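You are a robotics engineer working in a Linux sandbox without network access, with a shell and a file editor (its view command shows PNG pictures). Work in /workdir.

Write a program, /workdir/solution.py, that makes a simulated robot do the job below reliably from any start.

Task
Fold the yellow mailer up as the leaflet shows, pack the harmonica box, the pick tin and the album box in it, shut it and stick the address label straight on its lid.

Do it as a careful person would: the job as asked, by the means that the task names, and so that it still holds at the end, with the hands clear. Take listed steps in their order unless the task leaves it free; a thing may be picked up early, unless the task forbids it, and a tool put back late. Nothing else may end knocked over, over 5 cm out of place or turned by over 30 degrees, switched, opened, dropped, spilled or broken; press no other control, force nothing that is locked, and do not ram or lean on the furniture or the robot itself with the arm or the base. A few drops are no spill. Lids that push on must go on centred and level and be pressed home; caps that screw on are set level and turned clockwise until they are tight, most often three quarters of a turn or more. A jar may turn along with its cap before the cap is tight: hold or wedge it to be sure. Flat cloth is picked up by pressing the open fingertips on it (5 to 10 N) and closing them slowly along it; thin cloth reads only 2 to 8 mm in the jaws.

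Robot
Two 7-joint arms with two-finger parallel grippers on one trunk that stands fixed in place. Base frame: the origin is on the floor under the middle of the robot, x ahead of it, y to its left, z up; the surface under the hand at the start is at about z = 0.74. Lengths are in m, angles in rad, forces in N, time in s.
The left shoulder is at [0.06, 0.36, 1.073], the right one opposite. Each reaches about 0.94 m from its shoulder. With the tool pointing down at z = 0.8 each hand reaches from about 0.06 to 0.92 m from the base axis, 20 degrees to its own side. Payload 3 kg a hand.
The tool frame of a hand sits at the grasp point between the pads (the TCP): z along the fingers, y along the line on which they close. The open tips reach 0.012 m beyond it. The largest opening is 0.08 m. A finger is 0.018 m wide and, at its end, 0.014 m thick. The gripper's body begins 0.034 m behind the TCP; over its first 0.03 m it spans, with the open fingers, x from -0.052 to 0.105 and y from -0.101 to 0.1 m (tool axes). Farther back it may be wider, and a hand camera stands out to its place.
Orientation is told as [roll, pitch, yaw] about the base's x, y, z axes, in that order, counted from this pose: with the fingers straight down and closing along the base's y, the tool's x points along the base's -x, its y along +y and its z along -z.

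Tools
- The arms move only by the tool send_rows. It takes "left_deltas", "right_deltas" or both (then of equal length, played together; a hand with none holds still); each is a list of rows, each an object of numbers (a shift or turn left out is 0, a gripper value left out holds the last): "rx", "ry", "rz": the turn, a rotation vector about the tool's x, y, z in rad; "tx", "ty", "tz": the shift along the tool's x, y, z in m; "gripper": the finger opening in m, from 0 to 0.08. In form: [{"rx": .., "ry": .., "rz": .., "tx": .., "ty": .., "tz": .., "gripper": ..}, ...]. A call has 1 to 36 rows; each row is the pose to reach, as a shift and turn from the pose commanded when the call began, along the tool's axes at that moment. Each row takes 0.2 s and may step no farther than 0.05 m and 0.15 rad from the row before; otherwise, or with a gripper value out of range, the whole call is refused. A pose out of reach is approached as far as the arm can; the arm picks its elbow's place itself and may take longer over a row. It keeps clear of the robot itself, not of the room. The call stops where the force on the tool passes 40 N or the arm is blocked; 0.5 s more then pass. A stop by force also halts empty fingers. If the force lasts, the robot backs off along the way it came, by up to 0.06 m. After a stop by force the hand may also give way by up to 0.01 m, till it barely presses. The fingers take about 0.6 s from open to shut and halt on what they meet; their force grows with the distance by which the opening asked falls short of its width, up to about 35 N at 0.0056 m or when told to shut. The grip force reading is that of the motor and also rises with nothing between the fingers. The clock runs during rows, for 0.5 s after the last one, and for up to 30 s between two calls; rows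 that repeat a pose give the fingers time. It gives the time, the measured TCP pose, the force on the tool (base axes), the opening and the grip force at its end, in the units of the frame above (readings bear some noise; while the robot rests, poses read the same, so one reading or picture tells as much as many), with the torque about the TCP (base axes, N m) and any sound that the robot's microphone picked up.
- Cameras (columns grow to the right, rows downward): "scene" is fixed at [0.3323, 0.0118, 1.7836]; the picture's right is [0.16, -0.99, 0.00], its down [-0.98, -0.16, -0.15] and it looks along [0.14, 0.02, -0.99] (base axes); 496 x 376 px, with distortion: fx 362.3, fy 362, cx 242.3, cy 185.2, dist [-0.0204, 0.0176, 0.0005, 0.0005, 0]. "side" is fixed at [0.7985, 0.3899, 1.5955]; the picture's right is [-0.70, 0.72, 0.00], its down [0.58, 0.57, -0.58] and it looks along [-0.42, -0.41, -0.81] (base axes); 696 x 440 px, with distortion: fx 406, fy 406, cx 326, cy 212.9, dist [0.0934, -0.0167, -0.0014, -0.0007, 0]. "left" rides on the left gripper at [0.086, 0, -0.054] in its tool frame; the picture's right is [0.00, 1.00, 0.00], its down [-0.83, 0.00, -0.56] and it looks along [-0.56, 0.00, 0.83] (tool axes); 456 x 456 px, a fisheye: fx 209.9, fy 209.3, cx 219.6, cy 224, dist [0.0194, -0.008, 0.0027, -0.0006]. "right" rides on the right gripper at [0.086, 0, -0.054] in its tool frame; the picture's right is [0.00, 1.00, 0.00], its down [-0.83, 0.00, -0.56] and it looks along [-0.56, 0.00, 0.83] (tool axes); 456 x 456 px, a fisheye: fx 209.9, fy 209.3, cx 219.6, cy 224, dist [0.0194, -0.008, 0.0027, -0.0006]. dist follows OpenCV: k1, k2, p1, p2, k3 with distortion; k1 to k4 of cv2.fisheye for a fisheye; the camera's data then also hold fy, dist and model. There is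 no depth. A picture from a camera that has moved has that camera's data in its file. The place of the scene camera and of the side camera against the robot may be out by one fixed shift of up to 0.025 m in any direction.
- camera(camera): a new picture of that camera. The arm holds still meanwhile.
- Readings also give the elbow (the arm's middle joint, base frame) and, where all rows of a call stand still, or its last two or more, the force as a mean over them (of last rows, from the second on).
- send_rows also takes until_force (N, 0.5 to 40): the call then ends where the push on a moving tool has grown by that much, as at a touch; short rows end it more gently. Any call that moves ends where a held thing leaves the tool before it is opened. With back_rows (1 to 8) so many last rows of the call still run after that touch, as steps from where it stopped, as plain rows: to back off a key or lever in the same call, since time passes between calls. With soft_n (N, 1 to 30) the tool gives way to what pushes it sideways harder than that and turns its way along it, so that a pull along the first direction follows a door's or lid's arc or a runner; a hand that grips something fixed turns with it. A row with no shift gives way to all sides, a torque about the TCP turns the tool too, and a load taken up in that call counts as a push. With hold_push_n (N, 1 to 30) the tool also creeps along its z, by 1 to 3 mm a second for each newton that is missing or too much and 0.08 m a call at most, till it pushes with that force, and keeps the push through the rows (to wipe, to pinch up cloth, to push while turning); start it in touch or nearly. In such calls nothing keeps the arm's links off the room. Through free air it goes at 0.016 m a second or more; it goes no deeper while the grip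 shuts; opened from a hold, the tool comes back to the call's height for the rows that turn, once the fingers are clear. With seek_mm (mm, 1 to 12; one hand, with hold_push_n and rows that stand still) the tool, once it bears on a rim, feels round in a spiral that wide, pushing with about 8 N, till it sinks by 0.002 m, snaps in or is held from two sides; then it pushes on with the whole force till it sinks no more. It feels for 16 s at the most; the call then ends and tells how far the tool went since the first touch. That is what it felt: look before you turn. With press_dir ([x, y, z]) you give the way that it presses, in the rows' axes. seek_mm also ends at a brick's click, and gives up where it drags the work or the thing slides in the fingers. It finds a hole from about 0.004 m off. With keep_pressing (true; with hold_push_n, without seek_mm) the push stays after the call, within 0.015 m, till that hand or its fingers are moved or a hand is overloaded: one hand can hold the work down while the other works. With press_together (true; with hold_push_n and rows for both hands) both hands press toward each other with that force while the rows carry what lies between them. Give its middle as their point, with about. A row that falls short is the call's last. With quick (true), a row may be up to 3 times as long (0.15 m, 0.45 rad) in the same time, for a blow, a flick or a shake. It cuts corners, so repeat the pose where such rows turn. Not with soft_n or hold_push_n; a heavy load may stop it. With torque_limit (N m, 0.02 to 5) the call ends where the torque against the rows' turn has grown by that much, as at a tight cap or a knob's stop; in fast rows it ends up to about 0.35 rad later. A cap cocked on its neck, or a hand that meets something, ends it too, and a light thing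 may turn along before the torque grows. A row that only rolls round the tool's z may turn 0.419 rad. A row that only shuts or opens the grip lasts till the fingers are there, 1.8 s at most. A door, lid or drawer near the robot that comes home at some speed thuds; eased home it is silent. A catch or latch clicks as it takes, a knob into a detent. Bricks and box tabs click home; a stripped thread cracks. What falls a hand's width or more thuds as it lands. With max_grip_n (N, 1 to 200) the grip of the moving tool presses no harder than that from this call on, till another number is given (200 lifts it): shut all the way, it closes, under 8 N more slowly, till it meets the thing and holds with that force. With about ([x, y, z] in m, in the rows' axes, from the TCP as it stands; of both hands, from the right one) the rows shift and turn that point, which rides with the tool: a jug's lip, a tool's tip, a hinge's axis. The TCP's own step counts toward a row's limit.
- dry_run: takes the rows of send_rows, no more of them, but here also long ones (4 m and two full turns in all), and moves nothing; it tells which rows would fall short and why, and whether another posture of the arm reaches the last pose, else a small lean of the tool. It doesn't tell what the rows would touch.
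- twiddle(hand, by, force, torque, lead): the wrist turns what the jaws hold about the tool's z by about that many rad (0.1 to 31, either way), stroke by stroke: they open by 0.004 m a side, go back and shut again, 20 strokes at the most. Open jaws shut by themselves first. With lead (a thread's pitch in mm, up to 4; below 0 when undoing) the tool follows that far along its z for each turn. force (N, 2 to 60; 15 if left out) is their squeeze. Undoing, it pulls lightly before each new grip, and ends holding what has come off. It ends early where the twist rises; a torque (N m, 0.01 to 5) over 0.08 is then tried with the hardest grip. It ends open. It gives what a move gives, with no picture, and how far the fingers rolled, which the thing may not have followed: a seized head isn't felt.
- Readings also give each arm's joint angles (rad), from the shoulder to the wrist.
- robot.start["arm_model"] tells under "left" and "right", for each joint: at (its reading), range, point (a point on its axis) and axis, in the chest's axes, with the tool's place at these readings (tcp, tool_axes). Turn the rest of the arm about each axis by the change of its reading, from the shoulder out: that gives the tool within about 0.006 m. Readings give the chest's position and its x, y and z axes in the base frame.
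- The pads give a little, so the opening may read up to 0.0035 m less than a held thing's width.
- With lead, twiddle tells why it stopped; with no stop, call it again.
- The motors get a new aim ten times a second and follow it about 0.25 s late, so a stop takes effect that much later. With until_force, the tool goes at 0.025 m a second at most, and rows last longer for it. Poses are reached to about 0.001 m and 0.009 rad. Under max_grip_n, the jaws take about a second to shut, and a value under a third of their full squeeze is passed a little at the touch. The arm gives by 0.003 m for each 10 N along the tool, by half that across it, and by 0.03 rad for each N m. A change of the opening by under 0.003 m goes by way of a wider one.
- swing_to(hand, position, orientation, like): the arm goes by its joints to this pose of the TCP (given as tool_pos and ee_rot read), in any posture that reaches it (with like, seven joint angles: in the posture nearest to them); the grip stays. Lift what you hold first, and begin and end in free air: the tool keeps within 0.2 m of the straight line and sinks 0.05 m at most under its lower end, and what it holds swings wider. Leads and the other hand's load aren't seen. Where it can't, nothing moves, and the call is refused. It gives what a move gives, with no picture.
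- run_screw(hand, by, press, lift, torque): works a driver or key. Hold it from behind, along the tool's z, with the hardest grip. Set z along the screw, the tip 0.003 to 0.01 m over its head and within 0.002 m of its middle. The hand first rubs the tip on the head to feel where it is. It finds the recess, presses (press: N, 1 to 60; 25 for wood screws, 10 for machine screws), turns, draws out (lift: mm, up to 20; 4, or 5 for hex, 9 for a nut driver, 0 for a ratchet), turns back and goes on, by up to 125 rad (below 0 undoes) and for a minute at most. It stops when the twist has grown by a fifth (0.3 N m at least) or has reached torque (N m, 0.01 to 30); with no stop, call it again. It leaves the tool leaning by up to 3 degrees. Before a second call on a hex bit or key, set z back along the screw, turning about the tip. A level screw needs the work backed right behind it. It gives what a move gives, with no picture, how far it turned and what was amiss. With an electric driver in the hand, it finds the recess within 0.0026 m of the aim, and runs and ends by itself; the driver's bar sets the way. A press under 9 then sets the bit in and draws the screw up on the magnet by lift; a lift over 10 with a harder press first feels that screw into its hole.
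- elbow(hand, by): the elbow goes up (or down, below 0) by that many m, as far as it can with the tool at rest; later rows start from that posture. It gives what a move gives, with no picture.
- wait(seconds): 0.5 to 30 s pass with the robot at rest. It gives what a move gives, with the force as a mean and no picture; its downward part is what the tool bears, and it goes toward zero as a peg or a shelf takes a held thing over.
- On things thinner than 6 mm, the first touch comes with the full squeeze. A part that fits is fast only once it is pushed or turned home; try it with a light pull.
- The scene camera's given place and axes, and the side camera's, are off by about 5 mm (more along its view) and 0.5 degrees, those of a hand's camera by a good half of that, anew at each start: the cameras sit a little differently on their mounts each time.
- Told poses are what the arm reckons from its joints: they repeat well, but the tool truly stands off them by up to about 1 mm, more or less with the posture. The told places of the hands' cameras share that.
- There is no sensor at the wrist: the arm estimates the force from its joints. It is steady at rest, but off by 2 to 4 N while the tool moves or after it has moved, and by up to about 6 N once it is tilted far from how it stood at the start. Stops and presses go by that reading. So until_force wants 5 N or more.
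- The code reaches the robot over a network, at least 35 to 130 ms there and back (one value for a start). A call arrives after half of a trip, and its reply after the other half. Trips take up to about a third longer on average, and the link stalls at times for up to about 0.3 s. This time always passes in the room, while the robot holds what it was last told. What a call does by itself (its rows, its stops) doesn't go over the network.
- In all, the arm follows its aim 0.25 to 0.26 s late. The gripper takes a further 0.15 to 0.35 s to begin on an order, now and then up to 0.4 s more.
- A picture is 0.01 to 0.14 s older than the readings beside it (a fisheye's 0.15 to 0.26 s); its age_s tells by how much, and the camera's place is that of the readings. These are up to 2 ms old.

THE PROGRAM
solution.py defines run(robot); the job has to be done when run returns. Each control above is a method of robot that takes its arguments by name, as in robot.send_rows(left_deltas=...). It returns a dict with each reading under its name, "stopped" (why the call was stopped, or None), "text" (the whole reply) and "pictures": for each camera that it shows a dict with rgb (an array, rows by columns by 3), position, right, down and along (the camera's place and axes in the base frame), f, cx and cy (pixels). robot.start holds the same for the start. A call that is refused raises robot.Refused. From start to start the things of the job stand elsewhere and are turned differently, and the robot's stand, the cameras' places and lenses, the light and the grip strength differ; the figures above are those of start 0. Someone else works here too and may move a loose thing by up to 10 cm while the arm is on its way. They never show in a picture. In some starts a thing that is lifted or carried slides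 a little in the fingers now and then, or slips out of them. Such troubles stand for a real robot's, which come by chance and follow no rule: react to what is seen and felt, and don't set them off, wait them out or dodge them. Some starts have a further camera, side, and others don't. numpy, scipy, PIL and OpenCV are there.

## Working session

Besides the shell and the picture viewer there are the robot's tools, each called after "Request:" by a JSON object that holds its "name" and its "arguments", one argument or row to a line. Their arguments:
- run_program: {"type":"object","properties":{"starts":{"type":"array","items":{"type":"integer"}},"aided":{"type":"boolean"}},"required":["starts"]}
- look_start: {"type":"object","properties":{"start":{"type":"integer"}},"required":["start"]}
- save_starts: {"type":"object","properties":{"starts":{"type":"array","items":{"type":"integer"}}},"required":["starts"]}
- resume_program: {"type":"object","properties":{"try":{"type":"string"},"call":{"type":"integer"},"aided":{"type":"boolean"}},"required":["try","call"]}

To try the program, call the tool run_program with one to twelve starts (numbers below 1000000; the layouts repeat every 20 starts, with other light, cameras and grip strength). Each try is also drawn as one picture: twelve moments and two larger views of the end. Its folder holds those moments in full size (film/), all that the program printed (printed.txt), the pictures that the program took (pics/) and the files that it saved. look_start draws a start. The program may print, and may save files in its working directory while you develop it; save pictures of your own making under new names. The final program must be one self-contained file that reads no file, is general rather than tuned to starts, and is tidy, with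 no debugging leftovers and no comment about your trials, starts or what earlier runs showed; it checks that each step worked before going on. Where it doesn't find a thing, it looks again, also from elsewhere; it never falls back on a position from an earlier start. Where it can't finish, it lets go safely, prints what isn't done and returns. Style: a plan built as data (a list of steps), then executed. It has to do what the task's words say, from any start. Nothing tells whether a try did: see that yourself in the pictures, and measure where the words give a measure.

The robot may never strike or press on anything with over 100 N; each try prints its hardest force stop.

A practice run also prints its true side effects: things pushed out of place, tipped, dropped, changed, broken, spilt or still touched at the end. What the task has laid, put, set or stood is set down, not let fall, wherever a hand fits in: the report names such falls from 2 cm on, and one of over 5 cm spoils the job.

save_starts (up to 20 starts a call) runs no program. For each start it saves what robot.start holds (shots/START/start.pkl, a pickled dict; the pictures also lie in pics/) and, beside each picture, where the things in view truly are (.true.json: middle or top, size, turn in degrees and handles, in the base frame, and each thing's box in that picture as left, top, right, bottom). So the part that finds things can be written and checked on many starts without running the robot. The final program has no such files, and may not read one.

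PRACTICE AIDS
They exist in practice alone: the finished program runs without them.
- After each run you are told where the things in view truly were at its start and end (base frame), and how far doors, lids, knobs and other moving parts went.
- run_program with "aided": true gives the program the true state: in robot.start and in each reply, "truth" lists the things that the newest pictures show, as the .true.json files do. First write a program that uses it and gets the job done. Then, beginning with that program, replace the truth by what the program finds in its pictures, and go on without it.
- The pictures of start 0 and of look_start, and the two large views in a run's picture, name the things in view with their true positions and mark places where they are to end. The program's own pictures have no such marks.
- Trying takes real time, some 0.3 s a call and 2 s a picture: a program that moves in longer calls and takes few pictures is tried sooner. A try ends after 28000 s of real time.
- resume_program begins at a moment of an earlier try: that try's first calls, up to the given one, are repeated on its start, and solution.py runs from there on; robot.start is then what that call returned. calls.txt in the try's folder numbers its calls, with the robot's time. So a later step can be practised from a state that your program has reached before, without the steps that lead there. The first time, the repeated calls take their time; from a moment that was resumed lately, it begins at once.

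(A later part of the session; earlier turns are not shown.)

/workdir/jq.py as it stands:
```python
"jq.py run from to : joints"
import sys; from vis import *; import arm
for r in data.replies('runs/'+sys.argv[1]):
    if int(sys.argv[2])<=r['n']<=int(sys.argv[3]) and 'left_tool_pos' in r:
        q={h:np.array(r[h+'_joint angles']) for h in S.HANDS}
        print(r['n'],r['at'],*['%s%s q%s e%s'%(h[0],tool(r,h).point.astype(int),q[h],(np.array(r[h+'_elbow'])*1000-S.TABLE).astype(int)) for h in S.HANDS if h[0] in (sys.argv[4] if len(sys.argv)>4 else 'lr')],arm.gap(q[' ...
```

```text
truly, at the start (base frame, m): yellow mailer middle [0.49, -0.028, 0.742], turned -89.0 degrees; harmonica box middle [0.5, -0.288, 0.752], turned -164.0 degrees; yellow mailer inside top [0.494, -0.028, 0.743], turned -89.0 degrees; pick tin middle [0.346, -0.234, 0.748], turned 135.0 degrees; album box middle [0.612, -0.252, 0.748], turned 78.0 degrees; address label middle [0.595, 0.294, 0.815], turned -113.0 degrees; yellow mailer left inner wall middle [0.487, 0.173, 0.742], turned to -0.0 degrees (shut 90.0, open 0.0); yellow mailer left wall top middle [0.488, 0.134, 0.742], turned to -0.0 degrees (shut 90.0, open 0.0); yellow mailer left outer wall middle [0.488, 0.096, 0.742], turned to -0.0 degrees (shut 90.0, open 0.0); yellow mailer left back ear middle [0.579, 0.083, 0.741], turned to 0.0 degrees (shut 90.0, open 0.0); yellow mailer left front ear middle [0.398, 0.08, 0.742], turned to -0.0 degrees (shut 90.0, open 0.0); label feeder middle [0.631, 0.279, 0.777], turned -113.0 degrees; yellow mailer right inner wall middle [0.493, -0.229, 0.741], turned to -0.0 degrees (shut 90.0, open 0.0); yellow mailer right wall top middle [0.492, -0.191, 0.742], turned to -0.0 degrees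 (shut 90.0, open 0.0); yellow mailer left lid wing middle [0.671, 0.078, 0.741], turned to 0.0 degrees (shut 90.0, open 0.0); yellow mailer back wall middle [0.582, -0.027, 0.741], turned to 0.0 degrees (shut 90.0, open 0.0)
truly, at the end (base frame, m): yellow mailer middle [0.456, -0.064, 0.741], turned 180.0 degrees; harmonica box middle [0.456, -0.067, 0.769], turned 180.0 degrees; yellow mailer inside top [0.456, -0.068, 0.743], turned 180.0 degrees; pick tin middle [0.432, -0.063, 0.751], turned 90.0 degrees; album box middle [0.482, -0.065, 0.751], turned 90.0 degrees; address label middle [0.432, -0.06, 0.812], turned 179.0 degrees; yellow mailer right wall top middle [0.371, -0.063, 0.813], turned to 89.1 degrees (shut 90.0, open 0.0); yellow mailer lid middle [0.456, -0.066, 0.81], turned to 92.6 degrees (shut 90.0, open 0.0); yellow mailer front wall middle [0.456, -0.008, 0.777], turned to 90.3 degrees (shut 90.0, open 0.0); yellow mailer tuck flap middle [0.456, -0.011, 0.776], turned to 86.9 degrees (shut 90.0, open 0.0); yellow mailer right front ear middle [0.371, -0.032, 0.775], turned to 89.5 degrees (shut 90.0, open 0.0); yellow mailer right lid wing middle [0.382, -0.067, 0.784], turned to 97.3 degrees (shut 90.0, open 0.0); yellow mailer left wall top middle [0.541, -0.064, 0.813], turned to 87.1 degrees (shut 90.0, open 0.0); yellow mailer right inner wall middle [0.375, -0.063, 0.778], turned to 90.3 degrees (shut 90.0, open 0.0); yellow mailer right outer wall middle [0.367, -0.063, 0.777], turned to 89.6 degrees (shut 90.0, open 0.0); yellow mailer back wall middle [0.456, -0.12, 0.777], turned to 89.8 degrees (shut 90.0, open 0.0)
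truly, parts that move: yellow mailer left inner wall turns from 90 (shut) to 0 (open) degrees: -0 at the start, -0 to 120.8 on the way, 92.2 at the end; yellow mailer left wall top turns from 90 (shut) to 0 (open) degrees: -0 at the start, -0 to 88.6 on the way, 87.1 at the end; yellow mailer left outer wall turns from 90 (shut) to 0 (open) degrees: -0 at the start, -0 to 90.4 on the way, 89.6 at the end; yellow mailer left back ear turns from 90 (shut) to 0 (open) degrees: 0 at the start, -7.9 to 144.9 on the way, 89.5 at the end; yellow mailer left front ear turns from 90 (shut) to 0 (open) degrees: -0 at the start, -52 to 158.1 on the way, 89.5 at the end; yellow mailer right inner wall turns from 90 (shut) to 0 (open) degrees: -0 at the start, -0.1 to 108 on the way, 90.3 at the end; yellow mailer right wall top turns from 90 (shut) to 0 (open) degrees: -0 at the start, -0.7 to 90.4 on the way, 89.1 at the end; yellow mailer left lid wing turns from 90 (shut) to 0 (open) degrees: 0 at the start, 0 to 163.9 on the way, 95.5 at the end
The mailer is folded, packed, shut and labelled.

start 414: the program ran to its end; ended at 1303 s after 602 calls; force stops 1, the hardest at 40 N; side effects: order label is still touched; picture: runs/037_start414/film.png
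truly, at the start (base frame, m): yellow mailer middle [0.559, 0.024, 0.742], turned 20.0 degrees; harmonica box middle [0.431, -0.228, 0.75], turned -3.0 degrees; yellow mailer inside top [0.558, 0.028, 0.743], turned 20.0 degrees; pick tin middle [0.764, -0.146, 0.748], turned -1.0 degrees; album box middle [0.612, -0.251, 0.748], turned 49.0 degrees; address label middle [0.699, 0.291, 0.815], turned -79.0 degrees; yellow mailer back wall middle [0.528, 0.111, 0.742], turned to -0.0 degrees (shut 90.0, open 0.0); yellow mailer left front ear middle [0.485, -0.098, 0.742], turned to -0.0 degrees (shut 90.0, open 0.0); yellow mailer lid middle [0.498, 0.196, 0.742], turned to -0.0 degrees (shut 90.0, open 0.0); yellow mailer front wall middle [0.59, -0.062, 0.742], turned to -0.0 degrees (shut 90.0, open 0.0); yellow mailer right back ear middle [0.632, 0.146, 0.742], turned to -0.0 degrees (shut 90.0, open 0.0); yellow mailer right lid wing middle [0.595, 0.23, 0.742], turned to -0.0 degrees (shut 90.0, open 0.0); yellow mailer left back ear middle [0.425, 0.073, 0.742], turned to -0.0 degrees (shut 90.0, open 0.0); yellow mailer left lid wing middle [0.401, 0.161, 0.742], turned to -0.0 degrees (shut 90.0, open 0.0); yellow mailer tuck flap middle [0.469, 0.278, 0.741], turned to 0.0 degrees (shut 90.0, open 0.0); yellow mailer right outer wall middle [0.676, 0.065, 0.742], turned to 0.0 degrees (shut 90.0, open 0.0)
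truly, at the end (base frame, m): yellow mailer middle [0.469, -0.038, 0.741], turned -180.0 degrees; harmonica box middle [0.468, -0.042, 0.769], turned 0.0 degrees; yellow mailer inside top [0.469, -0.042, 0.743], turned -180.0 degrees; pick tin middle [0.443, -0.038, 0.751], turned -90.0 degrees; album box middle [0.493, -0.039, 0.751], turned -89.0 degrees; address label middle [0.426, 0.114, 1.032], turned -180.0 degrees; yellow mailer right wall top middle [0.384, -0.038, 0.813], turned to 89.0 degrees (shut 90.0, open 0.0); yellow mailer lid middle [0.469, -0.041, 0.81], turned to 94.0 degrees (shut 90.0, open 0.0); yellow mailer front wall middle [0.469, 0.019, 0.777], turned to 90.1 degrees (shut 90.0, open 0.0); yellow mailer tuck flap middle [0.469, 0.014, 0.776], turned to 85.4 degrees (shut 90.0, open 0.0); yellow mailer right front ear middle [0.384, -0.007, 0.776], turned to 89.5 degrees (shut 90.0, open 0.0); yellow mailer right lid wing middle [0.395, -0.043, 0.784], turned to 97.0 degrees (shut 90.0, open 0.0); yellow mailer left wall top middle [0.554, -0.037, 0.813], turned to 87.2 degrees (shut 90.0, open 0.0); yellow mailer right inner wall middle [0.388, -0.038, 0.778], turned to 90.5 degrees (shut 90.0, open 0.0); yellow mailer right outer wall middle [0.381, -0.038, 0.777], turned to 89.6 degrees (shut 90.0, open 0.0); yellow mailer back wall middle [0.47, -0.095, 0.777], turned to 88.4 degrees (shut 90.0, open 0.0)
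truly, parts that move: yellow mailer back wall turns from 90 (shut) to 0 (open) degrees: -0 at the start, -0 to 140.1 on the way, 88.4 at the end; yellow mailer left front ear turns from 90 (shut) to 0 (open) degrees: -0 at the start, -51 to 160.5 on the way, 89.5 at the end; yellow mailer lid turns from 90 (shut) to 0 (open) degrees: -0 at the start, -87.6 to 94 on the way, 94 at the end; yellow mailer front wall turns from 90 (shut) to 0 (open) degrees: -0 at the start, -0 to 154.5 on the way, 90.1 at the end; yellow mailer right back ear turns from 90 (shut) to 0 (open) degrees: -0 at the start, -8.1 to 144.9 on the way, 89.5 at the end; yellow mailer right lid wing turns from 90 (shut) to 0 (open) degrees: -0 at the start, -0 to 166.4 on the way, 97 at the end; yellow mailer left back ear turns from 90 (shut) to 0 (open) degrees: -0 at the start, -8.1 to 144.7 on the way, 89.5 at the end; yellow mailer left lid wing turns from 90 (shut) to 0 (open) degrees: -0 at the start, -0 to 165.2 on the way, 95.6 at the end
Could not lay the label on the lid: 8 tries to lay the label on the lid failed

start 406: the program ran to its end; ended at 1330 s after 554 calls; force stops 2, the hardest at 40 N; side effects: none; picture: runs/037_start406/film.png
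truly, at the start (base frame, m): yellow mailer middle [0.372, 0.004, 0.742], turned -77.0 degrees; harmonica box middle [0.613, -0.15, 0.75], turned 16.0 degrees; yellow mailer inside top [0.376, 0.004, 0.743], turned -77.0 degrees; pick tin middle [0.328, -0.285, 0.748], turned -117.0 degrees; album box middle [0.627, -0.249, 0.748], turned -71.0 degrees; address label middle [0.598, 0.3, 0.815], turned -66.0 degrees; label feeder middle [0.634, 0.316, 0.777], turned -66.0 degrees; yellow mailer tuck flap middle [0.634, 0.065, 0.741], turned to 0.0 degrees (shut 90.0, open 0.0); yellow mailer left lid wing middle [0.526, 0.146, 0.742], turned to -0.0 degrees (shut 90.0, open 0.0); yellow mailer lid middle [0.549, 0.045, 0.742], turned to -0.0 degrees (shut 90.0, open 0.0); yellow mailer right inner wall middle [0.418, -0.192, 0.742], turned to -0.0 degrees (shut 90.0, open 0.0); yellow mailer right wall top middle [0.409, -0.155, 0.742], turned to -0.0 degrees (shut 90.0, open 0.0); leaflet middle [0.886, -0.042, 0.873], turned -88.0 degrees; yellow mailer right outer wall middle [0.4, -0.117, 0.742], turned to 0.0 degrees (shut 90.0, open 0.0); yellow mailer right back ear middle [0.485, -0.083, 0.742], turned to -0.0 degrees (shut 90.0, open 0.0); yellow mailer left back ear middle [0.435, 0.131, 0.742], turned to -0.0 degrees (shut 90.0, open 0.0)
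truly, at the end (base frame, m): yellow mailer middle [0.466, -0.048, 0.741], turned 179.0 degrees; harmonica box middle [0.469, -0.052, 0.769], turned -2.0 degrees; yellow mailer inside top [0.466, -0.052, 0.743], turned 179.0 degrees; pick tin middle [0.442, -0.048, 0.751], turned 88.0 degrees; album box middle [0.493, -0.048, 0.751], turned -92.0 degrees; address label middle [0.444, -0.045, 0.812], turned 178.0 degrees; yellow mailer right wall top middle [0.381, -0.046, 0.813], turned to 88.8 degrees (shut 90.0, open 0.0); yellow mailer lid middle [0.466, -0.05, 0.81], turned to 92.6 degrees (shut 90.0, open 0.0); yellow mailer front wall middle [0.467, 0.008, 0.777], turned to 90.5 degrees (shut 90.0, open 0.0); yellow mailer tuck flap middle [0.467, 0.005, 0.776], turned to 87.0 degrees (shut 90.0, open 0.0); yellow mailer right front ear middle [0.382, -0.015, 0.775], turned to 89.5 degrees (shut 90.0, open 0.0); yellow mailer right lid wing middle [0.393, -0.05, 0.784], turned to 97.9 degrees (shut 90.0, open 0.0); yellow mailer left wall top middle [0.551, -0.049, 0.813], turned to 87.4 degrees (shut 90.0, open 0.0); yellow mailer right inner wall middle [0.385, -0.046, 0.778], turned to 90.6 degrees (shut 90.0, open 0.0); yellow mailer right outer wall middle [0.378, -0.046, 0.777], turned to 89.6 degrees (shut 90.0, open 0.0); yellow mailer back wall middle [0.465, -0.104, 0.777], turned to 89.8 degrees (shut 90.0, open 0.0)
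truly, parts that move: yellow mailer tuck flap turns from 90 (shut) to 0 (open) degrees: 0 at the start, -1.1 to 111.4 on the way, 87 at the end; yellow mailer left lid wing turns from 90 (shut) to 0 (open) degrees: -0 at the start, -0 to 166.4 on the way, 97 at the end; yellow mailer lid turns from 90 (shut) to 0 (open) degrees: -0 at the start, -87.2 to 93.5 on the way, 92.6 at the end; yellow mailer right inner wall turns from 90 (shut) to 0 (open) degrees: -0 at the start, -0 to 100.6 on the way, 90.6 at the end; yellow mailer right wall top turns from 90 (shut) to 0 (open) degrees: -0 at the start, -0.8 to 90.6 on the way, 88.8 at the end; yellow mailer right outer wall turns from 90 (shut) to 0 (open) degrees: 0 at the start, -0.7 to 90.4 on the way, 89.6 at the end; yellow mailer right back ear turns from 90 (shut) to 0 (open) degrees: -0 at the start, -7.4 to 146.2 on the way, 89.5 at the end; yellow mailer left back ear turns from 90 (shut) to 0 (open) degrees: -0 at the start, -7.4 to 142.7 on the way, 89.5 at the end
The mailer is folded, packed, shut and labelled.

start 416: the program ran to its end; ended at 1161 s after 498 calls; force stops 1, the hardest at 40 N; side effects: none; picture: runs/037_start416/film.png
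truly, at the start (base frame, m): yellow mailer middle [0.414, 0.011, 0.741], turned -85.0 degrees; harmonica box middle [0.434, -0.235, 0.752], turned 177.0 degrees; yellow mailer inside top [0.418, 0.012, 0.743], turned -85.0 degrees; pick tin middle [0.651, -0.257, 0.748], turned -10.0 degrees; album box middle [0.572, -0.18, 0.748], turned -75.0 degrees; address label middle [0.672, 0.337, 0.815], turned -64.0 degrees; yellow mailer left lid wing middle [0.587, 0.129, 0.741], turned to 0.0 degrees (shut 90.0, open 0.0); label feeder middle [0.707, 0.354, 0.777], turned -64.0 degrees; yellow mailer right inner wall middle [0.431, -0.189, 0.741], turned to -0.0 degrees (shut 90.0, open 0.0); yellow mailer right wall top middle [0.428, -0.151, 0.742], turned to -0.0 degrees (shut 90.0, open 0.0); yellow mailer tuck flap middle [0.682, 0.033, 0.741], turned to -0.0 degrees (shut 90.0, open 0.0); yellow mailer lid middle [0.596, 0.026, 0.741], turned to -0.0 degrees (shut 90.0, open 0.0); yellow mailer right outer wall middle [0.424, -0.112, 0.742], turned to 0.0 degrees (shut 90.0, open 0.0); yellow mailer left back ear middle [0.495, 0.128, 0.741], turned to 0.0 degrees (shut 90.0, open 0.0); yellow mailer right back ear middle [0.514, -0.091, 0.741], turned to -0.0 degrees (shut 90.0, open 0.0); yellow mailer right lid wing middle [0.604, -0.077, 0.741], turned to 0.0 degrees (shut 90.0, open 0.0)
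truly, at the end (base frame, m): yellow mailer middle [0.472, -0.036, 0.741], turned -179.0 degrees; harmonica box middle [0.471, -0.04, 0.769], turned -179.0 degrees; yellow mailer inside top [0.472, -0.04, 0.743], turned -179.0 degrees; pick tin middle [0.446, -0.039, 0.751], turned -89.0 degrees; album box middle [0.497, -0.037, 0.751], turned -89.0 degrees; address label middle [0.448, -0.034, 0.812], turned -180.0 degrees; yellow mailer right wall top middle [0.386, -0.037, 0.813], turned to 89.5 degrees (shut 90.0, open 0.0); yellow mailer lid middle [0.472, -0.038, 0.81], turned to 92.5 degrees (shut 90.0, open 0.0); yellow mailer front wall middle [0.471, 0.02, 0.777], turned to 90.3 degrees (shut 90.0, open 0.0); yellow mailer tuck flap middle [0.471, 0.017, 0.776], turned to 87.1 degrees (shut 90.0, open 0.0); yellow mailer right front ear middle [0.386, -0.006, 0.776], turned to 89.5 degrees (shut 90.0, open 0.0); yellow mailer right lid wing middle [0.398, -0.04, 0.784], turned to 96.9 degrees (shut 90.0, open 0.0); yellow mailer left wall top middle [0.557, -0.035, 0.813], turned to 87.2 degrees (shut 90.0, open 0.0); yellow mailer right inner wall middle [0.39, -0.037, 0.778], turned to 89.9 degrees (shut 90.0, open 0.0); yellow mailer right outer wall middle [0.383, -0.037, 0.777], turned to 89.6 degrees (shut 90.0, open 0.0); yellow mailer back wall middle [0.472, -0.093, 0.777], turned to 89.9 degrees (shut 90.0, open 0.0)
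truly, parts that move: yellow mailer left lid wing turns from 90 (shut) to 0 (open) degrees: 0 at the start, 0 to 166.3 on the way, 96.9 at the end; yellow mailer right inner wall turns from 90 (shut) to 0 (open) degrees: -0 at the start, -0 to 103.6 on the way, 89.9 at the end; yellow mailer right wall top turns from 90 (shut) to 0 (open) degrees: -0 at the start, -0.7 to 90.4 on the way, 89.5 at the end; yellow mailer tuck flap turns from 90 (shut) to 0 (open) degrees: -0 at the start, -1.3 to 112.2 on the way, 87.1 at the end; yellow mailer lid turns from 90 (shut) to 0 (open) degrees: -0 at the start, -87.2 to 93.2 on the way, 92.5 at the end; yellow mailer right outer wall turns from 90 (shut) to 0 (open) degrees: 0 at the start, -0.6 to 90.4 on the way, 89.6 at the end; yellow mailer left back ear turns from 90 (shut) to 0 (open) degrees: 0 at the start, -6.9 to 146.5 on the way, 89.5 at the end; yellow mailer right back ear turns from 90 (shut) to 0 (open) degrees: -0 at the start, -6.9 to 145.9 on the way, 89.5 at the end
The mailer is folded, packed, shut and labelled.

start 404: the program ran to its end; ended at 668 s after 316 calls; force stops 1, the hardest at 40 N; side effects: none; picture: runs/037_start404/film.png
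truly, at the start (base frame, m): yellow mailer middle [0.411, -0.015, 0.742], turned -78.0 degrees; harmonica box middle [0.45, -0.306, 0.75], turned -100.0 degrees; yellow mailer inside top [0.415, -0.015, 0.743], turned -78.0 degrees; pick tin middle [0.27, -0.259, 0.748], turned -56.0 degrees; album box middle [0.363, -0.315, 0.748], turned 69.0 degrees; address label middle [0.587, 0.274, 0.815], turned -105.0 degrees; yellow mailer left lid wing middle [0.568, 0.124, 0.742], turned to -0.0 degrees (shut 90.0, open 0.0); yellow mailer left back ear middle [0.477, 0.111, 0.742], turned to -0.0 degrees (shut 90.0, open 0.0); label feeder middle [0.624, 0.264, 0.777], turned -105.0 degrees; yellow mailer lid middle [0.59, 0.023, 0.742], turned to -0.0 degrees (shut 90.0, open 0.0); yellow mailer back wall middle [0.502, 0.004, 0.742], turned to -0.0 degrees (shut 90.0, open 0.0); yellow mailer right inner wall middle [0.454, -0.212, 0.742], turned to 0.0 degrees (shut 90.0, open 0.0); yellow mailer left outer wall middle [0.385, 0.106, 0.742], turned to 0.0 degrees (shut 90.0, open 0.0); yellow mailer left wall top middle [0.377, 0.144, 0.742], turned to -0.0 degrees (shut 90.0, open 0.0); yellow mailer tuck flap middle [0.674, 0.041, 0.741], turned to 0.0 degrees (shut 90.0, open 0.0); yellow mailer left inner wall middle [0.369, 0.181, 0.742], turned to -0.0 degrees (shut 90.0, open 0.0)
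truly, at the end (base frame, m): yellow mailer middle [0.432, -0.089, 0.742], turned -180.0 degrees; harmonica box middle [0.673, -0.388, 0.75], turned 180.0 degrees; yellow mailer inside top [0.432, -0.093, 0.743], turned -180.0 degrees; pick tin middle [0.276, 0.21, 0.748], turned -105.0 degrees; album box middle [0.776, -0.384, 0.748], turned 0.0 degrees; address label middle [0.587, 0.274, 0.815], turned -105.0 degrees; yellow mailer front wall middle [0.432, -0.004, 0.763], turned to 37.0 degrees (shut 90.0, open 0.0); yellow mailer right front ear middle [0.322, -0.005, 0.762], turned to -0.7 degrees (shut 90.0, open 0.0); yellow mailer lid middle [0.432, -0.271, 0.742], turned to 0.0 degrees (shut 90.0, open 0.0); yellow mailer tuck flap middle [0.433, -0.358, 0.742], turned to 0.0 degrees (shut 90.0, open 0.0); yellow mailer right lid wing middle [0.329, -0.271, 0.742], turned to 0.0 degrees (shut 90.0, open 0.0); yellow mailer left front ear middle [0.542, -0.005, 0.762], turned to 0.0 degrees (shut 90.0, open 0.0); yellow mailer back wall middle [0.432, -0.181, 0.742], turned to -0.2 degrees (shut 90.0, open 0.0); yellow mailer left lid wing middle [0.536, -0.271, 0.742], turned to 0.1 degrees (shut 90.0, open 0.0); yellow mailer right back ear middle [0.322, -0.18, 0.742], turned to 0.0 degrees (shut 90.0, open 0.0); yellow mailer right outer wall middle [0.308, -0.089, 0.742], turned to 0.0 degrees (shut 90.0, open 0.0)
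truly, parts that move: yellow mailer left lid wing turns from 90 (shut) to 0 (open) degrees: -0 at the start, -0 to 0.1 on the way, 0.1 at the end; yellow mailer left back ear turns from 90 (shut) to 0 (open) degrees: -0 at the start, -0 to 0.4 on the way, 0.3 at the end; yellow mailer lid turns from 90 (shut) to 0 (open) degrees: -0 at the start, -0 to 0.2 on the way, 0 at the end; yellow mailer back wall turns from 90 (shut) to 0 (open) degrees: -0 at the start, -0.5 to 2.9 on the way, -0.2 at the end; yellow mailer right inner wall turns from 90 (shut) to 0 (open) degrees: 0 at the start, 0 to 0 on the way, -0 at the end; yellow mailer left outer wall turns from 90 (shut) to 0 (open) degrees: 0 at the start, 0 to 0.3 on the way, 0 at the end; yellow mailer left wall top turns from 90 (shut) to 0 (open) degrees: -0 at the start, -0 to 0.1 on the way, 0.1 at the end; yellow mailer tuck flap turns from 90 (shut) to 0 (open) degrees: 0 at the start, 0 to 0 on the way, 0 at the end
Could not crease the back wall: 8 tries to crease the back wall failed

start 411: the program ran to its end; ended at 1193 s after 496 calls; force stops 0; side effects: none; picture: runs/037_start411/film.png
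truly, at the start (base frame, m): yellow mailer middle [0.405, -0.075, 0.742], turned -74.0 degrees; harmonica box middle [0.44, -0.34, 0.752], turned -53.0 degrees; yellow mailer inside top [0.409, -0.074, 0.743], turned -74.0 degrees; pick tin middle [0.581, -0.326, 0.748], turned -7.0 degrees; album box middle [0.683, -0.221, 0.748], turned -171.0 degrees; address label middle [0.661, 0.32, 0.815], turned -103.0 degrees; yellow mailer left lid wing middle [0.551, 0.075, 0.742], turned to 0.0 degrees (shut 90.0, open 0.0); yellow mailer left back ear middle [0.461, 0.056, 0.742], turned to 0.0 degrees (shut 90.0, open 0.0); yellow mailer right inner wall middle [0.461, -0.268, 0.741], turned to -0.0 degrees (shut 90.0, open 0.0); yellow mailer left wall top middle [0.359, 0.082, 0.742], turned to -0.0 degrees (shut 90.0, open 0.0); yellow mailer left inner wall middle [0.349, 0.118, 0.742], turned to -0.0 degrees (shut 90.0, open 0.0); yellow mailer left outer wall middle [0.37, 0.044, 0.742], turned to -0.0 degrees (shut 90.0, open 0.0); yellow mailer lid middle [0.58, -0.024, 0.742], turned to 0.0 degrees (shut 90.0, open 0.0); yellow mailer back wall middle [0.493, -0.049, 0.742], turned to -0.0 degrees (shut 90.0, open 0.0); yellow mailer right wall top middle [0.45, -0.231, 0.742], turned to -0.0 degrees (shut 90.0, open 0.0); yellow mailer tuck flap middle [0.663, 0.0, 0.741], turned to 0.0 degrees (shut 90.0, open 0.0)
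truly, at the end (base frame, m): yellow mailer middle [0.472, -0.038, 0.741], turned -179.0 degrees; harmonica box middle [0.47, -0.043, 0.769], turned -179.0 degrees; yellow mailer inside top [0.472, -0.042, 0.743], turned -179.0 degrees; pick tin middle [0.446, -0.039, 0.751], turned -89.0 degrees; album box middle [0.496, -0.04, 0.751], turned 90.0 degrees; address label middle [0.45, -0.036, 0.812], turned -177.0 degrees; yellow mailer right wall top middle [0.386, -0.039, 0.813], turned to 88.3 degrees (shut 90.0, open 0.0); yellow mailer lid middle [0.472, -0.041, 0.81], turned to 93.5 degrees (shut 90.0, open 0.0); yellow mailer front wall middle [0.471, 0.018, 0.777], turned to 90.5 degrees (shut 90.0, open 0.0); yellow mailer tuck flap middle [0.471, 0.014, 0.776], turned to 86.0 degrees (shut 90.0, open 0.0); yellow mailer right front ear middle [0.386, -0.008, 0.775], turned to 89.5 degrees (shut 90.0, open 0.0); yellow mailer left wall top middle [0.557, -0.037, 0.813], turned to 87.1 degrees (shut 90.0, open 0.0); yellow mailer right lid wing middle [0.398, -0.043, 0.784], turned to 97.3 degrees (shut 90.0, open 0.0); yellow mailer right inner wall middle [0.39, -0.039, 0.778], turned to 91.1 degrees (shut 90.0, open 0.0); yellow mailer right outer wall middle [0.383, -0.039, 0.777], turned to 89.6 degrees (shut 90.0, open 0.0); yellow mailer back wall middle [0.472, -0.095, 0.777], turned to 88.9 degrees (shut 90.0, open 0.0)
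truly, parts that move: yellow mailer left lid wing turns from 90 (shut) to 0 (open) degrees: 0 at the start, 0 to 167.3 on the way, 97.7 at the end; yellow mailer left back ear turns from 90 (shut) to 0 (open) degrees: 0 at the start, -7.1 to 146 on the way, 89.5 at the end; yellow mailer right inner wall turns from 90 (shut) to 0 (open) degrees: -0 at the start, -0 to 106.5 on the way, 91.1 at the end; yellow mailer left wall top turns from 90 (shut) to 0 (open) degrees: -0 at the start, -0 to 88.7 on the way, 87.1 at the end; yellow mailer left inner wall turns from 90 (shut) to 0 (open) degrees: -0 at the start, -0 to 121.6 on the way, 92.2 at the end; yellow mailer left outer wall turns from 90 (shut) to 0 (open) degrees: -0 at the start, -0 to 90.4 on the way, 89.6 at the end; yellow mailer lid turns from 90 (shut) to 0 (open) degrees: 0 at the start, -88.2 to 93.9 on the way, 93.5 at the end; yellow mailer back wall turns from 90 (shut) to 0 (open) degrees: -0 at the start, -0 to 139.7 on the way, 88.9 at the end
The mailer is folded, packed, shut and labelled.

start 412: the program ran to its end; ended at 1212 s after 517 calls; force stops 0; side effects: none; picture: runs/037_start412/film.png
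truly, at the start (base frame, m): yellow mailer middle [0.378, 0.045, 0.741], turned -81.0 degrees; harmonica box middle [0.28, -0.198, 0.75], turned 88.0 degrees; yellow mailer inside top [0.382, 0.046, 0.743], turned -81.0 degrees; pick tin middle [0.373, -0.245, 0.748], turned -75.0 degrees; album box middle [0.607, -0.138, 0.748], turned 108.0 degrees; address label middle [0.604, 0.349, 0.815], turned -102.0 degrees; label feeder middle [0.642, 0.341, 0.777], turned -102.0 degrees; yellow mailer left lid wing middle [0.542, 0.176, 0.741], turned to 0.0 degrees (shut 90.0, open 0.0); yellow mailer tuck flap middle [0.644, 0.087, 0.741], turned to -0.0 degrees (shut 90.0, open 0.0); yellow mailer left back ear middle [0.45, 0.168, 0.741], turned to 0.0 degrees (shut 90.0, open 0.0); yellow mailer lid middle [0.558, 0.074, 0.741], turned to -0.0 degrees (shut 90.0, open 0.0); leaflet middle [0.859, 0.086, 0.873], turned -82.0 degrees; yellow mailer right inner wall middle [0.409, -0.153, 0.741], turned to 0.0 degrees (shut 90.0, open 0.0); yellow mailer right wall top middle [0.403, -0.115, 0.741], turned to 0.0 degrees (shut 90.0, open 0.0); yellow mailer back wall middle [0.469, 0.06, 0.741], turned to -0.0 degrees (shut 90.0, open 0.0); yellow mailer left inner wall middle [0.347, 0.244, 0.741], turned to 0.0 degrees (shut 90.0, open 0.0)
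truly, at the end (base frame, m): yellow mailer middle [0.469, -0.037, 0.741], turned -180.0 degrees; harmonica box middle [0.47, -0.041, 0.769], turned 0.0 degrees; yellow mailer inside top [0.469, -0.041, 0.743], turned -180.0 degrees; pick tin middle [0.444, -0.038, 0.751], turned 90.0 degrees; album box middle [0.494, -0.037, 0.751], turned 90.0 degrees; address label middle [0.447, -0.037, 0.812], turned -180.0 degrees; yellow mailer right wall top middle [0.384, -0.037, 0.813], turned to 89.1 degrees (shut 90.0, open 0.0); yellow mailer lid middle [0.469, -0.04, 0.81], turned to 93.4 degrees (shut 90.0, open 0.0); yellow mailer front wall middle [0.469, 0.019, 0.777], turned to 90.4 degrees (shut 90.0, open 0.0); yellow mailer tuck flap middle [0.469, 0.016, 0.776], turned to 86.1 degrees (shut 90.0, open 0.0); yellow mailer right front ear middle [0.384, -0.006, 0.775], turned to 89.5 degrees (shut 90.0, open 0.0); yellow mailer right lid wing middle [0.395, -0.041, 0.784], turned to 96.3 degrees (shut 90.0, open 0.0); yellow mailer left wall top middle [0.555, -0.037, 0.813], turned to 86.9 degrees (shut 90.0, open 0.0); yellow mailer right inner wall middle [0.388, -0.037, 0.778], turned to 90.4 degrees (shut 90.0, open 0.0); yellow mailer right outer wall middle [0.381, -0.037, 0.777], turned to 89.6 degrees (shut 90.0, open 0.0); yellow mailer back wall middle [0.47, -0.094, 0.777], turned to 89.0 degrees (shut 90.0, open 0.0)
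truly, parts that move: yellow mailer left lid wing turns from 90 (shut) to 0 (open) degrees: 0 at the start, 0 to 165.2 on the way, 96.3 at the end; yellow mailer tuck flap turns from 90 (shut) to 0 (open) degrees: -0 at the start, -1.1 to 111.3 on the way, 86.1 at the end; yellow mailer left back ear turns from 90 (shut) to 0 (open) degrees: 0 at the start, -9 to 145.7 on the way, 89.5 at the end; yellow mailer lid turns from 90 (shut) to 0 (open) degrees: -0 at the start, -88 to 93.9 on the way, 93.4 at the end; yellow mailer right inner wall turns from 90 (shut) to 0 (open) degrees: 0 at the start, 0 to 106.5 on the way, 90.4 at the end; yellow mailer right wall top turns from 90 (shut) to 0 (open) degrees: 0 at the start, -0.8 to 90.5 on the way, 89.1 at the end; yellow mailer back wall turns from 90 (shut) to 0 (open) degrees: -0 at the start, -0 to 140.6 on the way, 89 at the end; yellow mailer left inner wall turns from 90 (shut) to 0 (open) degrees: 0 at the start, 0 to 121.2 on the way, 92.4 at the end
The mailer is folded, packed, shut and labelled.

start 413: the program ran to its end; ended at 1226 s after 519 calls; force stops 0; side effects: none; picture: runs/037_start413/film.png
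truly, at the start (base frame, m): yellow mailer middle [0.495, -0.075, 0.742], turned 21.0 degrees; harmonica box middle [0.377, -0.292, 0.75], turned 28.0 degrees; yellow mailer inside top [0.494, -0.071, 0.743], turned 21.0 degrees; pick tin middle [0.587, -0.252, 0.748], turned 121.0 degrees; album box middle [0.699, -0.215, 0.748], turned 92.0 degrees; address label middle [0.659, 0.28, 0.815], turned -91.0 degrees; label feeder middle [0.698, 0.28, 0.777], turned -91.0 degrees; yellow mailer right lid wing middle [0.526, 0.132, 0.742], turned to -0.0 degrees (shut 90.0, open 0.0); yellow mailer right back ear middle [0.566, 0.049, 0.742], turned to -0.0 degrees (shut 90.0, open 0.0); yellow mailer right inner wall middle [0.683, -0.003, 0.742], turned to -0.0 degrees (shut 90.0, open 0.0); yellow mailer right wall top middle [0.647, -0.017, 0.742], turned to -0.0 degrees (shut 90.0, open 0.0); yellow mailer right outer wall middle [0.611, -0.031, 0.742], turned to 0.0 degrees (shut 90.0, open 0.0); yellow mailer front wall middle [0.528, -0.161, 0.742], turned to -0.0 degrees (shut 90.0, open 0.0); leaflet middle [0.896, 0.048, 0.873], turned -94.0 degrees; yellow mailer lid middle [0.43, 0.095, 0.742], turned to -0.0 degrees (shut 90.0, open 0.0); yellow mailer back wall middle [0.462, 0.011, 0.742], turned to -0.0 degrees (shut 90.0, open 0.0)
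truly, at the end (base frame, m): yellow mailer middle [0.462, -0.044, 0.741], turned -179.0 degrees; harmonica box middle [0.461, -0.046, 0.769], turned 0.0 degrees; yellow mailer inside top [0.462, -0.048, 0.743], turned -179.0 degrees; pick tin middle [0.436, -0.045, 0.751], turned -89.0 degrees; album box middle [0.486, -0.044, 0.751], turned -90.0 degrees; address label middle [0.44, -0.042, 0.812], turned 180.0 degrees; yellow mailer right wall top middle [0.377, -0.045, 0.813], turned to 90.2 degrees (shut 90.0, open 0.0); yellow mailer lid middle [0.462, -0.045, 0.81], turned to 92.6 degrees (shut 90.0, open 0.0); yellow mailer front wall middle [0.461, 0.013, 0.777], turned to 90.4 degrees (shut 90.0, open 0.0); yellow mailer tuck flap middle [0.461, 0.01, 0.776], turned to 87.0 degrees (shut 90.0, open 0.0); yellow mailer right front ear middle [0.376, -0.013, 0.775], turned to 89.5 degrees (shut 90.0, open 0.0); yellow mailer left wall top middle [0.547, -0.043, 0.813], turned to 87.1 degrees (shut 90.0, open 0.0); yellow mailer right lid wing middle [0.388, -0.048, 0.784], turned to 96.9 degrees (shut 90.0, open 0.0); yellow mailer right inner wall middle [0.38, -0.044, 0.778], turned to 89.2 degrees (shut 90.0, open 0.0); yellow mailer right outer wall middle [0.373, -0.045, 0.777], turned to 89.6 degrees (shut 90.0, open 0.0); yellow mailer back wall middle [0.462, -0.1, 0.777], turned to 89.9 degrees (shut 90.0, open 0.0)
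truly, parts that move: yellow mailer right lid wing turns from 90 (shut) to 0 (open) degrees: -0 at the start, -0 to 166.1 on the way, 96.9 at the end; yellow mailer right back ear turns from 90 (shut) to 0 (open) degrees: -0 at the start, -6.7 to 143.4 on the way, 89.5 at the end; yellow mailer right inner wall turns from 90 (shut) to 0 (open) degrees: -0 at the start, -0 to 105.1 on the way, 89.2 at the end; yellow mailer right wall top turns from 90 (shut) to 0 (open) degrees: -0 at the start, -0.7 to 90.6 on the way, 90.2 at the end; yellow mailer right outer wall turns from 90 (shut) to 0 (open) degrees: 0 at the start, -1 to 90.4 on the way, 89.6 at the end; yellow mailer front wall turns from 90 (shut) to 0 (open) degrees: -0 at the start, -0 to 155.2 on the way, 90.4 at the end; yellow mailer lid turns from 90 (shut) to 0 (open) degrees: -0 at the start, -89.1 to 93.2 on the way, 92.6 at the end; yellow mailer back wall turns from 90 (shut) to 0 (open) degrees: -0 at the start, -0 to 139.5 on the way, 89.9 at the end
The mailer is folded, packed, shut and labelled.

start 409: the program ran to its end; ended at 188 s after 162 calls; force stops 0; side effects: none; picture: runs/037_start409/film.png
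truly, at the start (base frame, m): yellow mailer middle [0.471, 0.091, 0.742], turned -97.0 degrees; harmonica box middle [0.318, -0.183, 0.75], turned 88.0 degrees; yellow mailer inside top [0.475, 0.09, 0.743], turned -97.0 degrees; pick tin middle [0.459, -0.188, 0.748], turned -125.0 degrees; album box middle [0.38, -0.203, 0.748], turned -91.0 degrees; address label middle [0.638, 0.313, 0.815], turned -70.0 degrees; label feeder middle [0.674, 0.327, 0.777], turned -70.0 degrees; yellow mailer left lid wing middle [0.665, 0.17, 0.742], turned to -0.0 degrees (shut 90.0, open 0.0); yellow mailer left back ear middle [0.575, 0.188, 0.742], turned to -0.0 degrees (shut 90.0, open 0.0); yellow mailer lid middle [0.652, 0.068, 0.742], turned to -0.0 degrees (shut 90.0, open 0.0); leaflet middle [0.892, 0.136, 0.873], turned -90.0 degrees; yellow mailer left wall top middle [0.492, 0.252, 0.742], turned to -0.0 degrees (shut 90.0, open 0.0); yellow mailer right inner wall middle [0.446, -0.109, 0.742], turned to -0.0 degrees (shut 90.0, open 0.0); yellow mailer left outer wall middle [0.487, 0.214, 0.742], turned to 0.0 degrees (shut 90.0, open 0.0); yellow mailer back wall middle [0.563, 0.079, 0.742], turned to -0.0 degrees (shut 90.0, open 0.0); yellow mailer left inner wall middle [0.497, 0.29, 0.742], turned to -0.0 degrees (shut 90.0, open 0.0)
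truly, at the end (base frame, m): yellow mailer middle [0.471, 0.091, 0.742], turned -97.0 degrees; harmonica box middle [0.318, -0.183, 0.75], turned 88.0 degrees; yellow mailer inside top [0.475, 0.09, 0.743], turned -97.0 degrees; pick tin middle [0.459, -0.188, 0.748], turned -125.0 degrees; album box middle [0.38, -0.203, 0.748], turned -91.0 degrees; address label middle [0.638, 0.313, 0.815], turned -70.0 degrees; yellow mailer left front ear middle [0.395, 0.211, 0.742], turned to -0.0 degrees (shut 90.0, open 0.0); yellow mailer front wall middle [0.38, 0.102, 0.742], turned to -0.0 degrees (shut 90.0, open 0.0); yellow mailer right inner wall middle [0.446, -0.109, 0.742], turned to -0.0 degrees (shut 90.0, open 0.0); yellow mailer left outer wall middle [0.487, 0.214, 0.742], turned to 0.0 degrees (shut 90.0, open 0.0); yellow mailer left wall top middle [0.492, 0.252, 0.742], turned to -0.0 degrees (shut 90.0, open 0.0); yellow mailer right wall top middle [0.451, -0.071, 0.742], turned to -0.0 degrees (shut 90.0, open 0.0); yellow mailer left inner wall middle [0.497, 0.29, 0.742], turned to -0.0 degrees (shut 90.0, open 0.0); yellow mailer right outer wall middle [0.456, -0.032, 0.742], turned to 0.0 degrees (shut 90.0, open 0.0); yellow mailer left back ear middle [0.575, 0.188, 0.742], turned to -0.0 degrees (shut 90.0, open 0.0); yellow mailer right front ear middle [0.368, -0.007, 0.742], turned to -0.0 degrees (shut 90.0, open 0.0)
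truly, parts that move: yellow mailer left lid wing turns from 90 (shut) to 0 (open) degrees: -0 at the start, -0 to -0 on the way, -0 at the end; yellow mailer left back ear turns from 90 (shut) to 0 (open) degrees: -0 at the start, -0 to -0 on the way, -0 at the end; yellow mailer lid turns from 90 (shut) to 0 (open) degrees: -0 at the start, -0 to -0 on the way, -0 at the end; yellow mailer left wall top turns from 90 (shut) to 0 (open) degrees: -0 at the start, -0 to -0 on the way, -0 at the end; yellow mailer right inner wall turns from 90 (shut) to 0 (open) degrees: -0 at the start, -0 to -0 on the way, -0 at the end; yellow mailer left outer wall turns from 90 (shut) to 0 (open) degrees: 0 at the start, 0 to 0 on the way, 0 at the end; yellow mailer back wall turns from 90 (shut) to 0 (open) degrees: -0 at the start, -0 to -0 on the way, -0 at the end; yellow mailer left inner wall turns from 90 (shut) to 0 (open) degrees: -0 at the start, -0 to -0 on the way, -0 at the end
Could not find the things: 8 tries to find the things failed
```

```bash
cd /workdir; for s in 400 419 402 414 404 409 407 406 416 411 412 413; do echo == $s; grep '!!' runs/037_start$s/log.txt | cut -c1-170 | head -12; done
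```

```text
== 400
  !! 94 bring the mailer to where its walls can be worked on: stopped in row 18 (left hand): the force on the tool passed its limit at 40 N (the readings are from after t
  !! 125 raise the front wall: stopped in row 6 (right hand): the force on the tool passed its limit at 40 N (the readings are from after the stop); the commanded pose is
  !! 488 lay the label on the lid: the label's tab is not in the jaws
  !! 490 look: a pose was out of reach
  !! 492 look: a pose was out of reach
  !! 494 Could not lay the label on the lid: the mailer is lost from sight
  !! 494 Not done: lay the label on the lid; press the label down
== 419
  !! 144 crease the back wall: stopped in row 1 (left hand): the force on the tool passed its limit at 40 N (the readings are from after the stop); the commanded pose is 
  !! 502 lay the label on the lid: the label's tab is not in the jaws
  !! 504 look: a pose was out of reach
  !! 506 look: a pose was out of reach
  !! 508 Could not lay the label on the lid: the mailer is lost from sight
  !! 508 Not done: lay the label on the lid; press the label down
== 402
  !! 97 raise the front wall: stopped in row 21 (right hand): the force on the tool passed its limit at 40 N (the readings are from after the stop); the commanded pose is
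  !! 476 lay the label on the lid: it found no way there; nothing moved
  !! 479 look: it found no way there; nothing moved
  !! 480 look: it found no way there; nothing moved
  !! 480 Could not lay the label on the lid: the mailer is lost from sight
  !! 480 Not done: lay the label on the lid; press the label down
== 414
  !! 79 bring the mailer to where its walls can be worked on: stopped in row 18 (right hand): the force on the tool passed its limit at 40 N (the readings are from after 
  !! 360 pack the pick tin: stopped in row 4 (right hand): the force on the tool changed by as much as was asked; the commanded pose now lies on the row's line, as far al
  !! 496 lay the label on the lid: the label's tab is not in the jaws
  !! 510 lay the label on the lid: the label is not on its feeder
  !! 524 lay the label on the lid: the label is not on its feeder
  !! 538 lay the label on the lid: the label is not on its feeder
  !! 552 lay the label on the lid: the label is not on its feeder
  !! 566 lay the label on the lid: the label is not on its feeder
  !! 580 lay the label on the lid: the label is not on its feeder
  !! 594 lay the label on the lid: the label is not on its feeder
  !! 602 Could not lay the label on the lid: 8 tries to lay the label on the lid failed
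  !! 602 Not done: lay the label on the lid; press the label down
== 404
  !! 41 make room: stopped in row 3 (right hand): the held thing left the tool; the commanded pose is now the measured one
  !! 88 make room: stopped in row 4 (left hand): the held thing left the tool; the commanded pose is now the measured one
  !! 153 raise the front wall: stopped in row 18 (right hand): the force on the tool passed its limit at 40 N (the readings are from after the stop); the commanded pose i
  !! 164 crease the back wall: the front wall is not in the jaws
  !! 187 crease the back wall: the front wall is not in the jaws
  !! 209 crease the back wall: the front wall is not in the jaws
  !! 231 crease the back wall: the front wall is not in the jaws
  !! 253 crease the back wall: the front wall is not in the jaws
  !! 275 crease the back wall: the front wall is not in the jaws
  !! 297 crease the back wall: the front wall is not in the jaws
  !! 308 crease the back wall: the front wall is not in the jaws
  !! 316 Could not crease the back wall: 8 tries to crease the back wall failed
== 409
  !! 22 find the things: the mailer is not to be seen
  !! 42 find the things: the mailer is not to be seen
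  !! 62 find the things: the mailer is not to be seen
  !! 82 find the things: the mailer is not to be seen
  !! 102 find the things: the mailer is not to be seen
  !! 122 find the things: the mailer is not to be seen
  !! 142 find the things: the mailer is not to be seen
  !! 162 find the things: the mailer is not to be seen
  !! 162 Could not find the things: 8 tries to find the things failed
  !! 162 Not done: find the things; raise the front wall; crease the back wall; raise the back wall; square the front wall; fold in the left ears; fold in the right ears;
== 407
  !! 97 raise the front wall: stopped in row 4 (right hand): the force on the tool passed its limit at 40 N (the readings are from after the stop); the commanded pose is 
  !! 511 The mailer is folded, packed, shut and labelled.
== 406
  !! 98 bring the mailer to where its walls can be worked on: stopped in row 19 (right hand): the force on the tool passed its limit at 40 N (the readings are from after 
  !! 125 raise the front wall: stopped in row 5 (right hand): the force on the tool passed its limit at 40 N (the readings are from after the stop); the commanded pose is
  !! 554 The mailer is folded, packed, shut and labelled.
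== 416
  !! 99 raise the front wall: stopped in row 5 (right hand): the force on the tool passed its limit at 40 N (the readings are from after the stop); the commanded pose is 
  !! 498 The mailer is folded, packed, shut and labelled.
== 411
  !! 496 The mailer is folded, packed, shut and labelled.
== 412
  !! 389 pack the harmonica box: the harmonica box slipped out
  !! 517 The mailer is folded, packed, shut and labelled.
== 413
  !! 519 The mailer is folded, packed, shut and labelled.
```

```bash
cd /workdir && python3 jq.py 037_start400 480 494 lr | cut -c1-230; python3 jq.py 037_start402 470 480 lr | cut -c1-230
```

```text
480 stand_alone:834 l[526 345 331] q[ 0.02 -0.24  0.02  2.33  0.01  1.05  0.03] e[ 65 359 660] r[ 160 -629  332] q[-0.52 -1.05 -0.6   2.78 -0.52  1.35 -0.73] e[-171 -281  548] (470, 2, 2) 
481 peel_label:1461 l[541 346 181] q[0.01 0.04 0.02 2.45 0.   0.65 0.03] e[156 357 645] r[ 160 -629  332] q[-0.52 -1.05 -0.6   2.78 -0.52  1.35 -0.73] e[-171 -280  550] (470, 2, 2) 
482 peel_label:1462 l[541 346 181] q[0.01 0.04 0.02 2.45 0.   0.65 0.03] e[156 357 645] r[ 160 -629  332] q[-0.52 -1.05 -0.6   2.78 -0.52  1.35 -0.73] e[-171 -280  550] (470, 2, 2) 
484 peel_label:1472 l[541 345 251] q[ 0.01 -0.09  0.02  2.4   0.    0.84  0.03] e[113 357 655] r[ 160 -629  332] q[-0.52 -1.05 -0.6   2.78 -0.52  1.35 -0.73] e[-171 -280  550] (470, 2, 2) 
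485 peel_label:1474 l[499 345 201] q[-1.97  0.44  1.81  2.68 -2.39  0.3  -2.7 ] e[ 87 498 628] r[ 160 -629  332] q[-0.52 -1.05 -0.6   2.78 -0.52  1.35 -0.73] e[-171 -280  550] (506, 2, 3) 
486 peel_label:1475 l[476 345  82] q[-1.45  0.65  1.2   2.71 -2.78  0.62 -2.52] e[161 566 565] r[ 160 -629  332] q[-0.52 -1.05 -0.6   2.78 -0.52  1.35 -0.73] e[-171 -280  550] (532, 2, 2) 
487 peel_label:1476 l[492 345 101] q[-1.47  0.61  1.25  2.67 -2.71  0.56 -2.54] e[158 553 577] r[ 160 -629  332] q[-0.52 -1.05 -0.6   2.78 -0.52  1.35 -0.73] e[-171 -280  550] (533, 2, 2) 
488 peel_label:1478 l[489 345  98] q[-1.46  0.61  1.24  2.68 -2.72  0.57 -2.54] e[159 554 575] r[ 160 -629  332] q[-0.52 -1.05 -0.6   2.78 -0.52  1.35 -0.73] e[-171 -280  550] (533, 2, 2) 
489 let_go:1622 l[447 345 140] q[-1.87  0.51  1.64  2.82 -2.65  0.47 -2.53] e[ 94 528 611] r[ 160 -629  332] q[-0.52 -1.05 -0.6   2.78 -0.52  1.35 -0.73] e[-171 -280  550] (512, 2, 3) 
490 rise:655 l[447 345 317] q[-2.61  0.84  2.4   2.94 -1.47  0.36 -3.65] e[-79 507 589] r[ 160 -629  332] q[-0.52 -1.05 -0.6   2.78 -0.52  1.35 -0.73] e[-171 -280  550] (484, 2, 3) 
491 let_go:1622 l[447 345 317] q[-2.61  0.84  2.4   2.94 -1.48  0.36 -3.64] e[-79 507 588] r[ 160 -629  332] q[-0.52 -1.05 -0.6   2.78 -0.52  1.35 -0.73] e[-170 -280  548] (484, 2, 3) 
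492 rise:655 l[447 345 317] q[-2.61  0.84  2.4   2.94 -1.48  0.36 -3.64] e[-79 507 588] r[ 160 -629  332] q[-0.52 -1.05 -0.6   2.78 -0.52  1.35 -0.73] e[-170 -280  548] (484, 2, 3) 
493 let_go:1622 l[447 345 317] q[-2.61  0.84  2.4   2.94 -1.48  0.36 -3.64] e[-79 507 588] r[ 160 -629  332] q[-0.52 -1.05 -0.6   2.78 -0.52  1.35 -0.73] e[-170 -280  548] (484, 2, 3) 
494 let_go:1622 l[447 345 317] q[-2.61  0.84  2.4   2.94 -1.48  0.36 -3.64] e[-79 507 588] r[ 160 -629  332] q[-0.52 -1.05 -0.6   2.78 -0.52  1.35 -0.73] e[-170 -280  548] (484, 2, 3) 
470 peel_label:1474 l[509 222 201] q[-1.57  0.38  1.8   2.65 -2.06  0.53 -2.65] e[140 459 632] r[ 160 -630  332] q[-0.53 -1.04 -0.59  2.78 -0.51  1.35 -0.74] e[-167 -279  551] (461, 6, 2) 
471 peel_label:1475 l[491 221  82] q[-0.94  0.58  1.15  2.64 -2.44  0.81 -2.39] e[240 479 578] r[ 159 -630  331] q[-0.53 -1.04 -0.59  2.78 -0.51  1.35 -0.74] e[-167 -279  551] (455, 6, 2) 
472 peel_label:1476 l[507 222 100] q[-0.97  0.54  1.18  2.6  -2.38  0.74 -2.43] e[230 473 587] r[ 160 -630  332] q[-0.53 -1.04 -0.59  2.78 -0.51  1.35 -0.74] e[-167 -279  551] (461, 6, 2) 
473 peel_label:1478 l[504 222  98] q[-0.97  0.55  1.18  2.61 -2.39  0.74 -2.42] e[231 473 586] r[ 159 -630  331] q[-0.53 -1.04 -0.59  2.78 -0.51  1.35 -0.74] e[-167 -279  551] (459, 6, 2) 
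474 peel_label:1481 l[518 222 159] q[-1.18  0.35  1.41  2.59 -2.21  0.54 -2.49] e[181 440 625] r[ 160 -630  332] q[-0.53 -1.04 -0.59  2.78 -0.51  1.35 -0.74] e[-167 -279  551] (463, 6, 2) 
475 peel_label:1483 l[596 199 271] q[-1.48  0.07  1.69  2.38 -1.62  0.24 -2.96] e[143 365 649] r[ 159 -630  332] q[-0.53 -1.04 -0.59  2.78 -0.51  1.35 -0.74] e[-167 -279  551] (492, 6, 2) 
477 let_go:1622 l[553 196 315] q[-1.72  0.48  2.07  2.52 -1.6   0.61 -3.12] e[113 481 631] r[ 160 -630  331] q[-0.53 -1.04 -0.59  2.78 -0.51  1.35 -0.74] e[-167 -279  551] (478, 6, 2) 
478 rise:655 l[553 197 332] q[-1.75  0.52  2.11  2.51 -1.55  0.64 -3.18] e[107 491 627] r[ 160 -630  331] q[-0.53 -1.04 -0.59  2.78 -0.51  1.35 -0.74] e[-167 -279  551] (484, 6, 2) 
```

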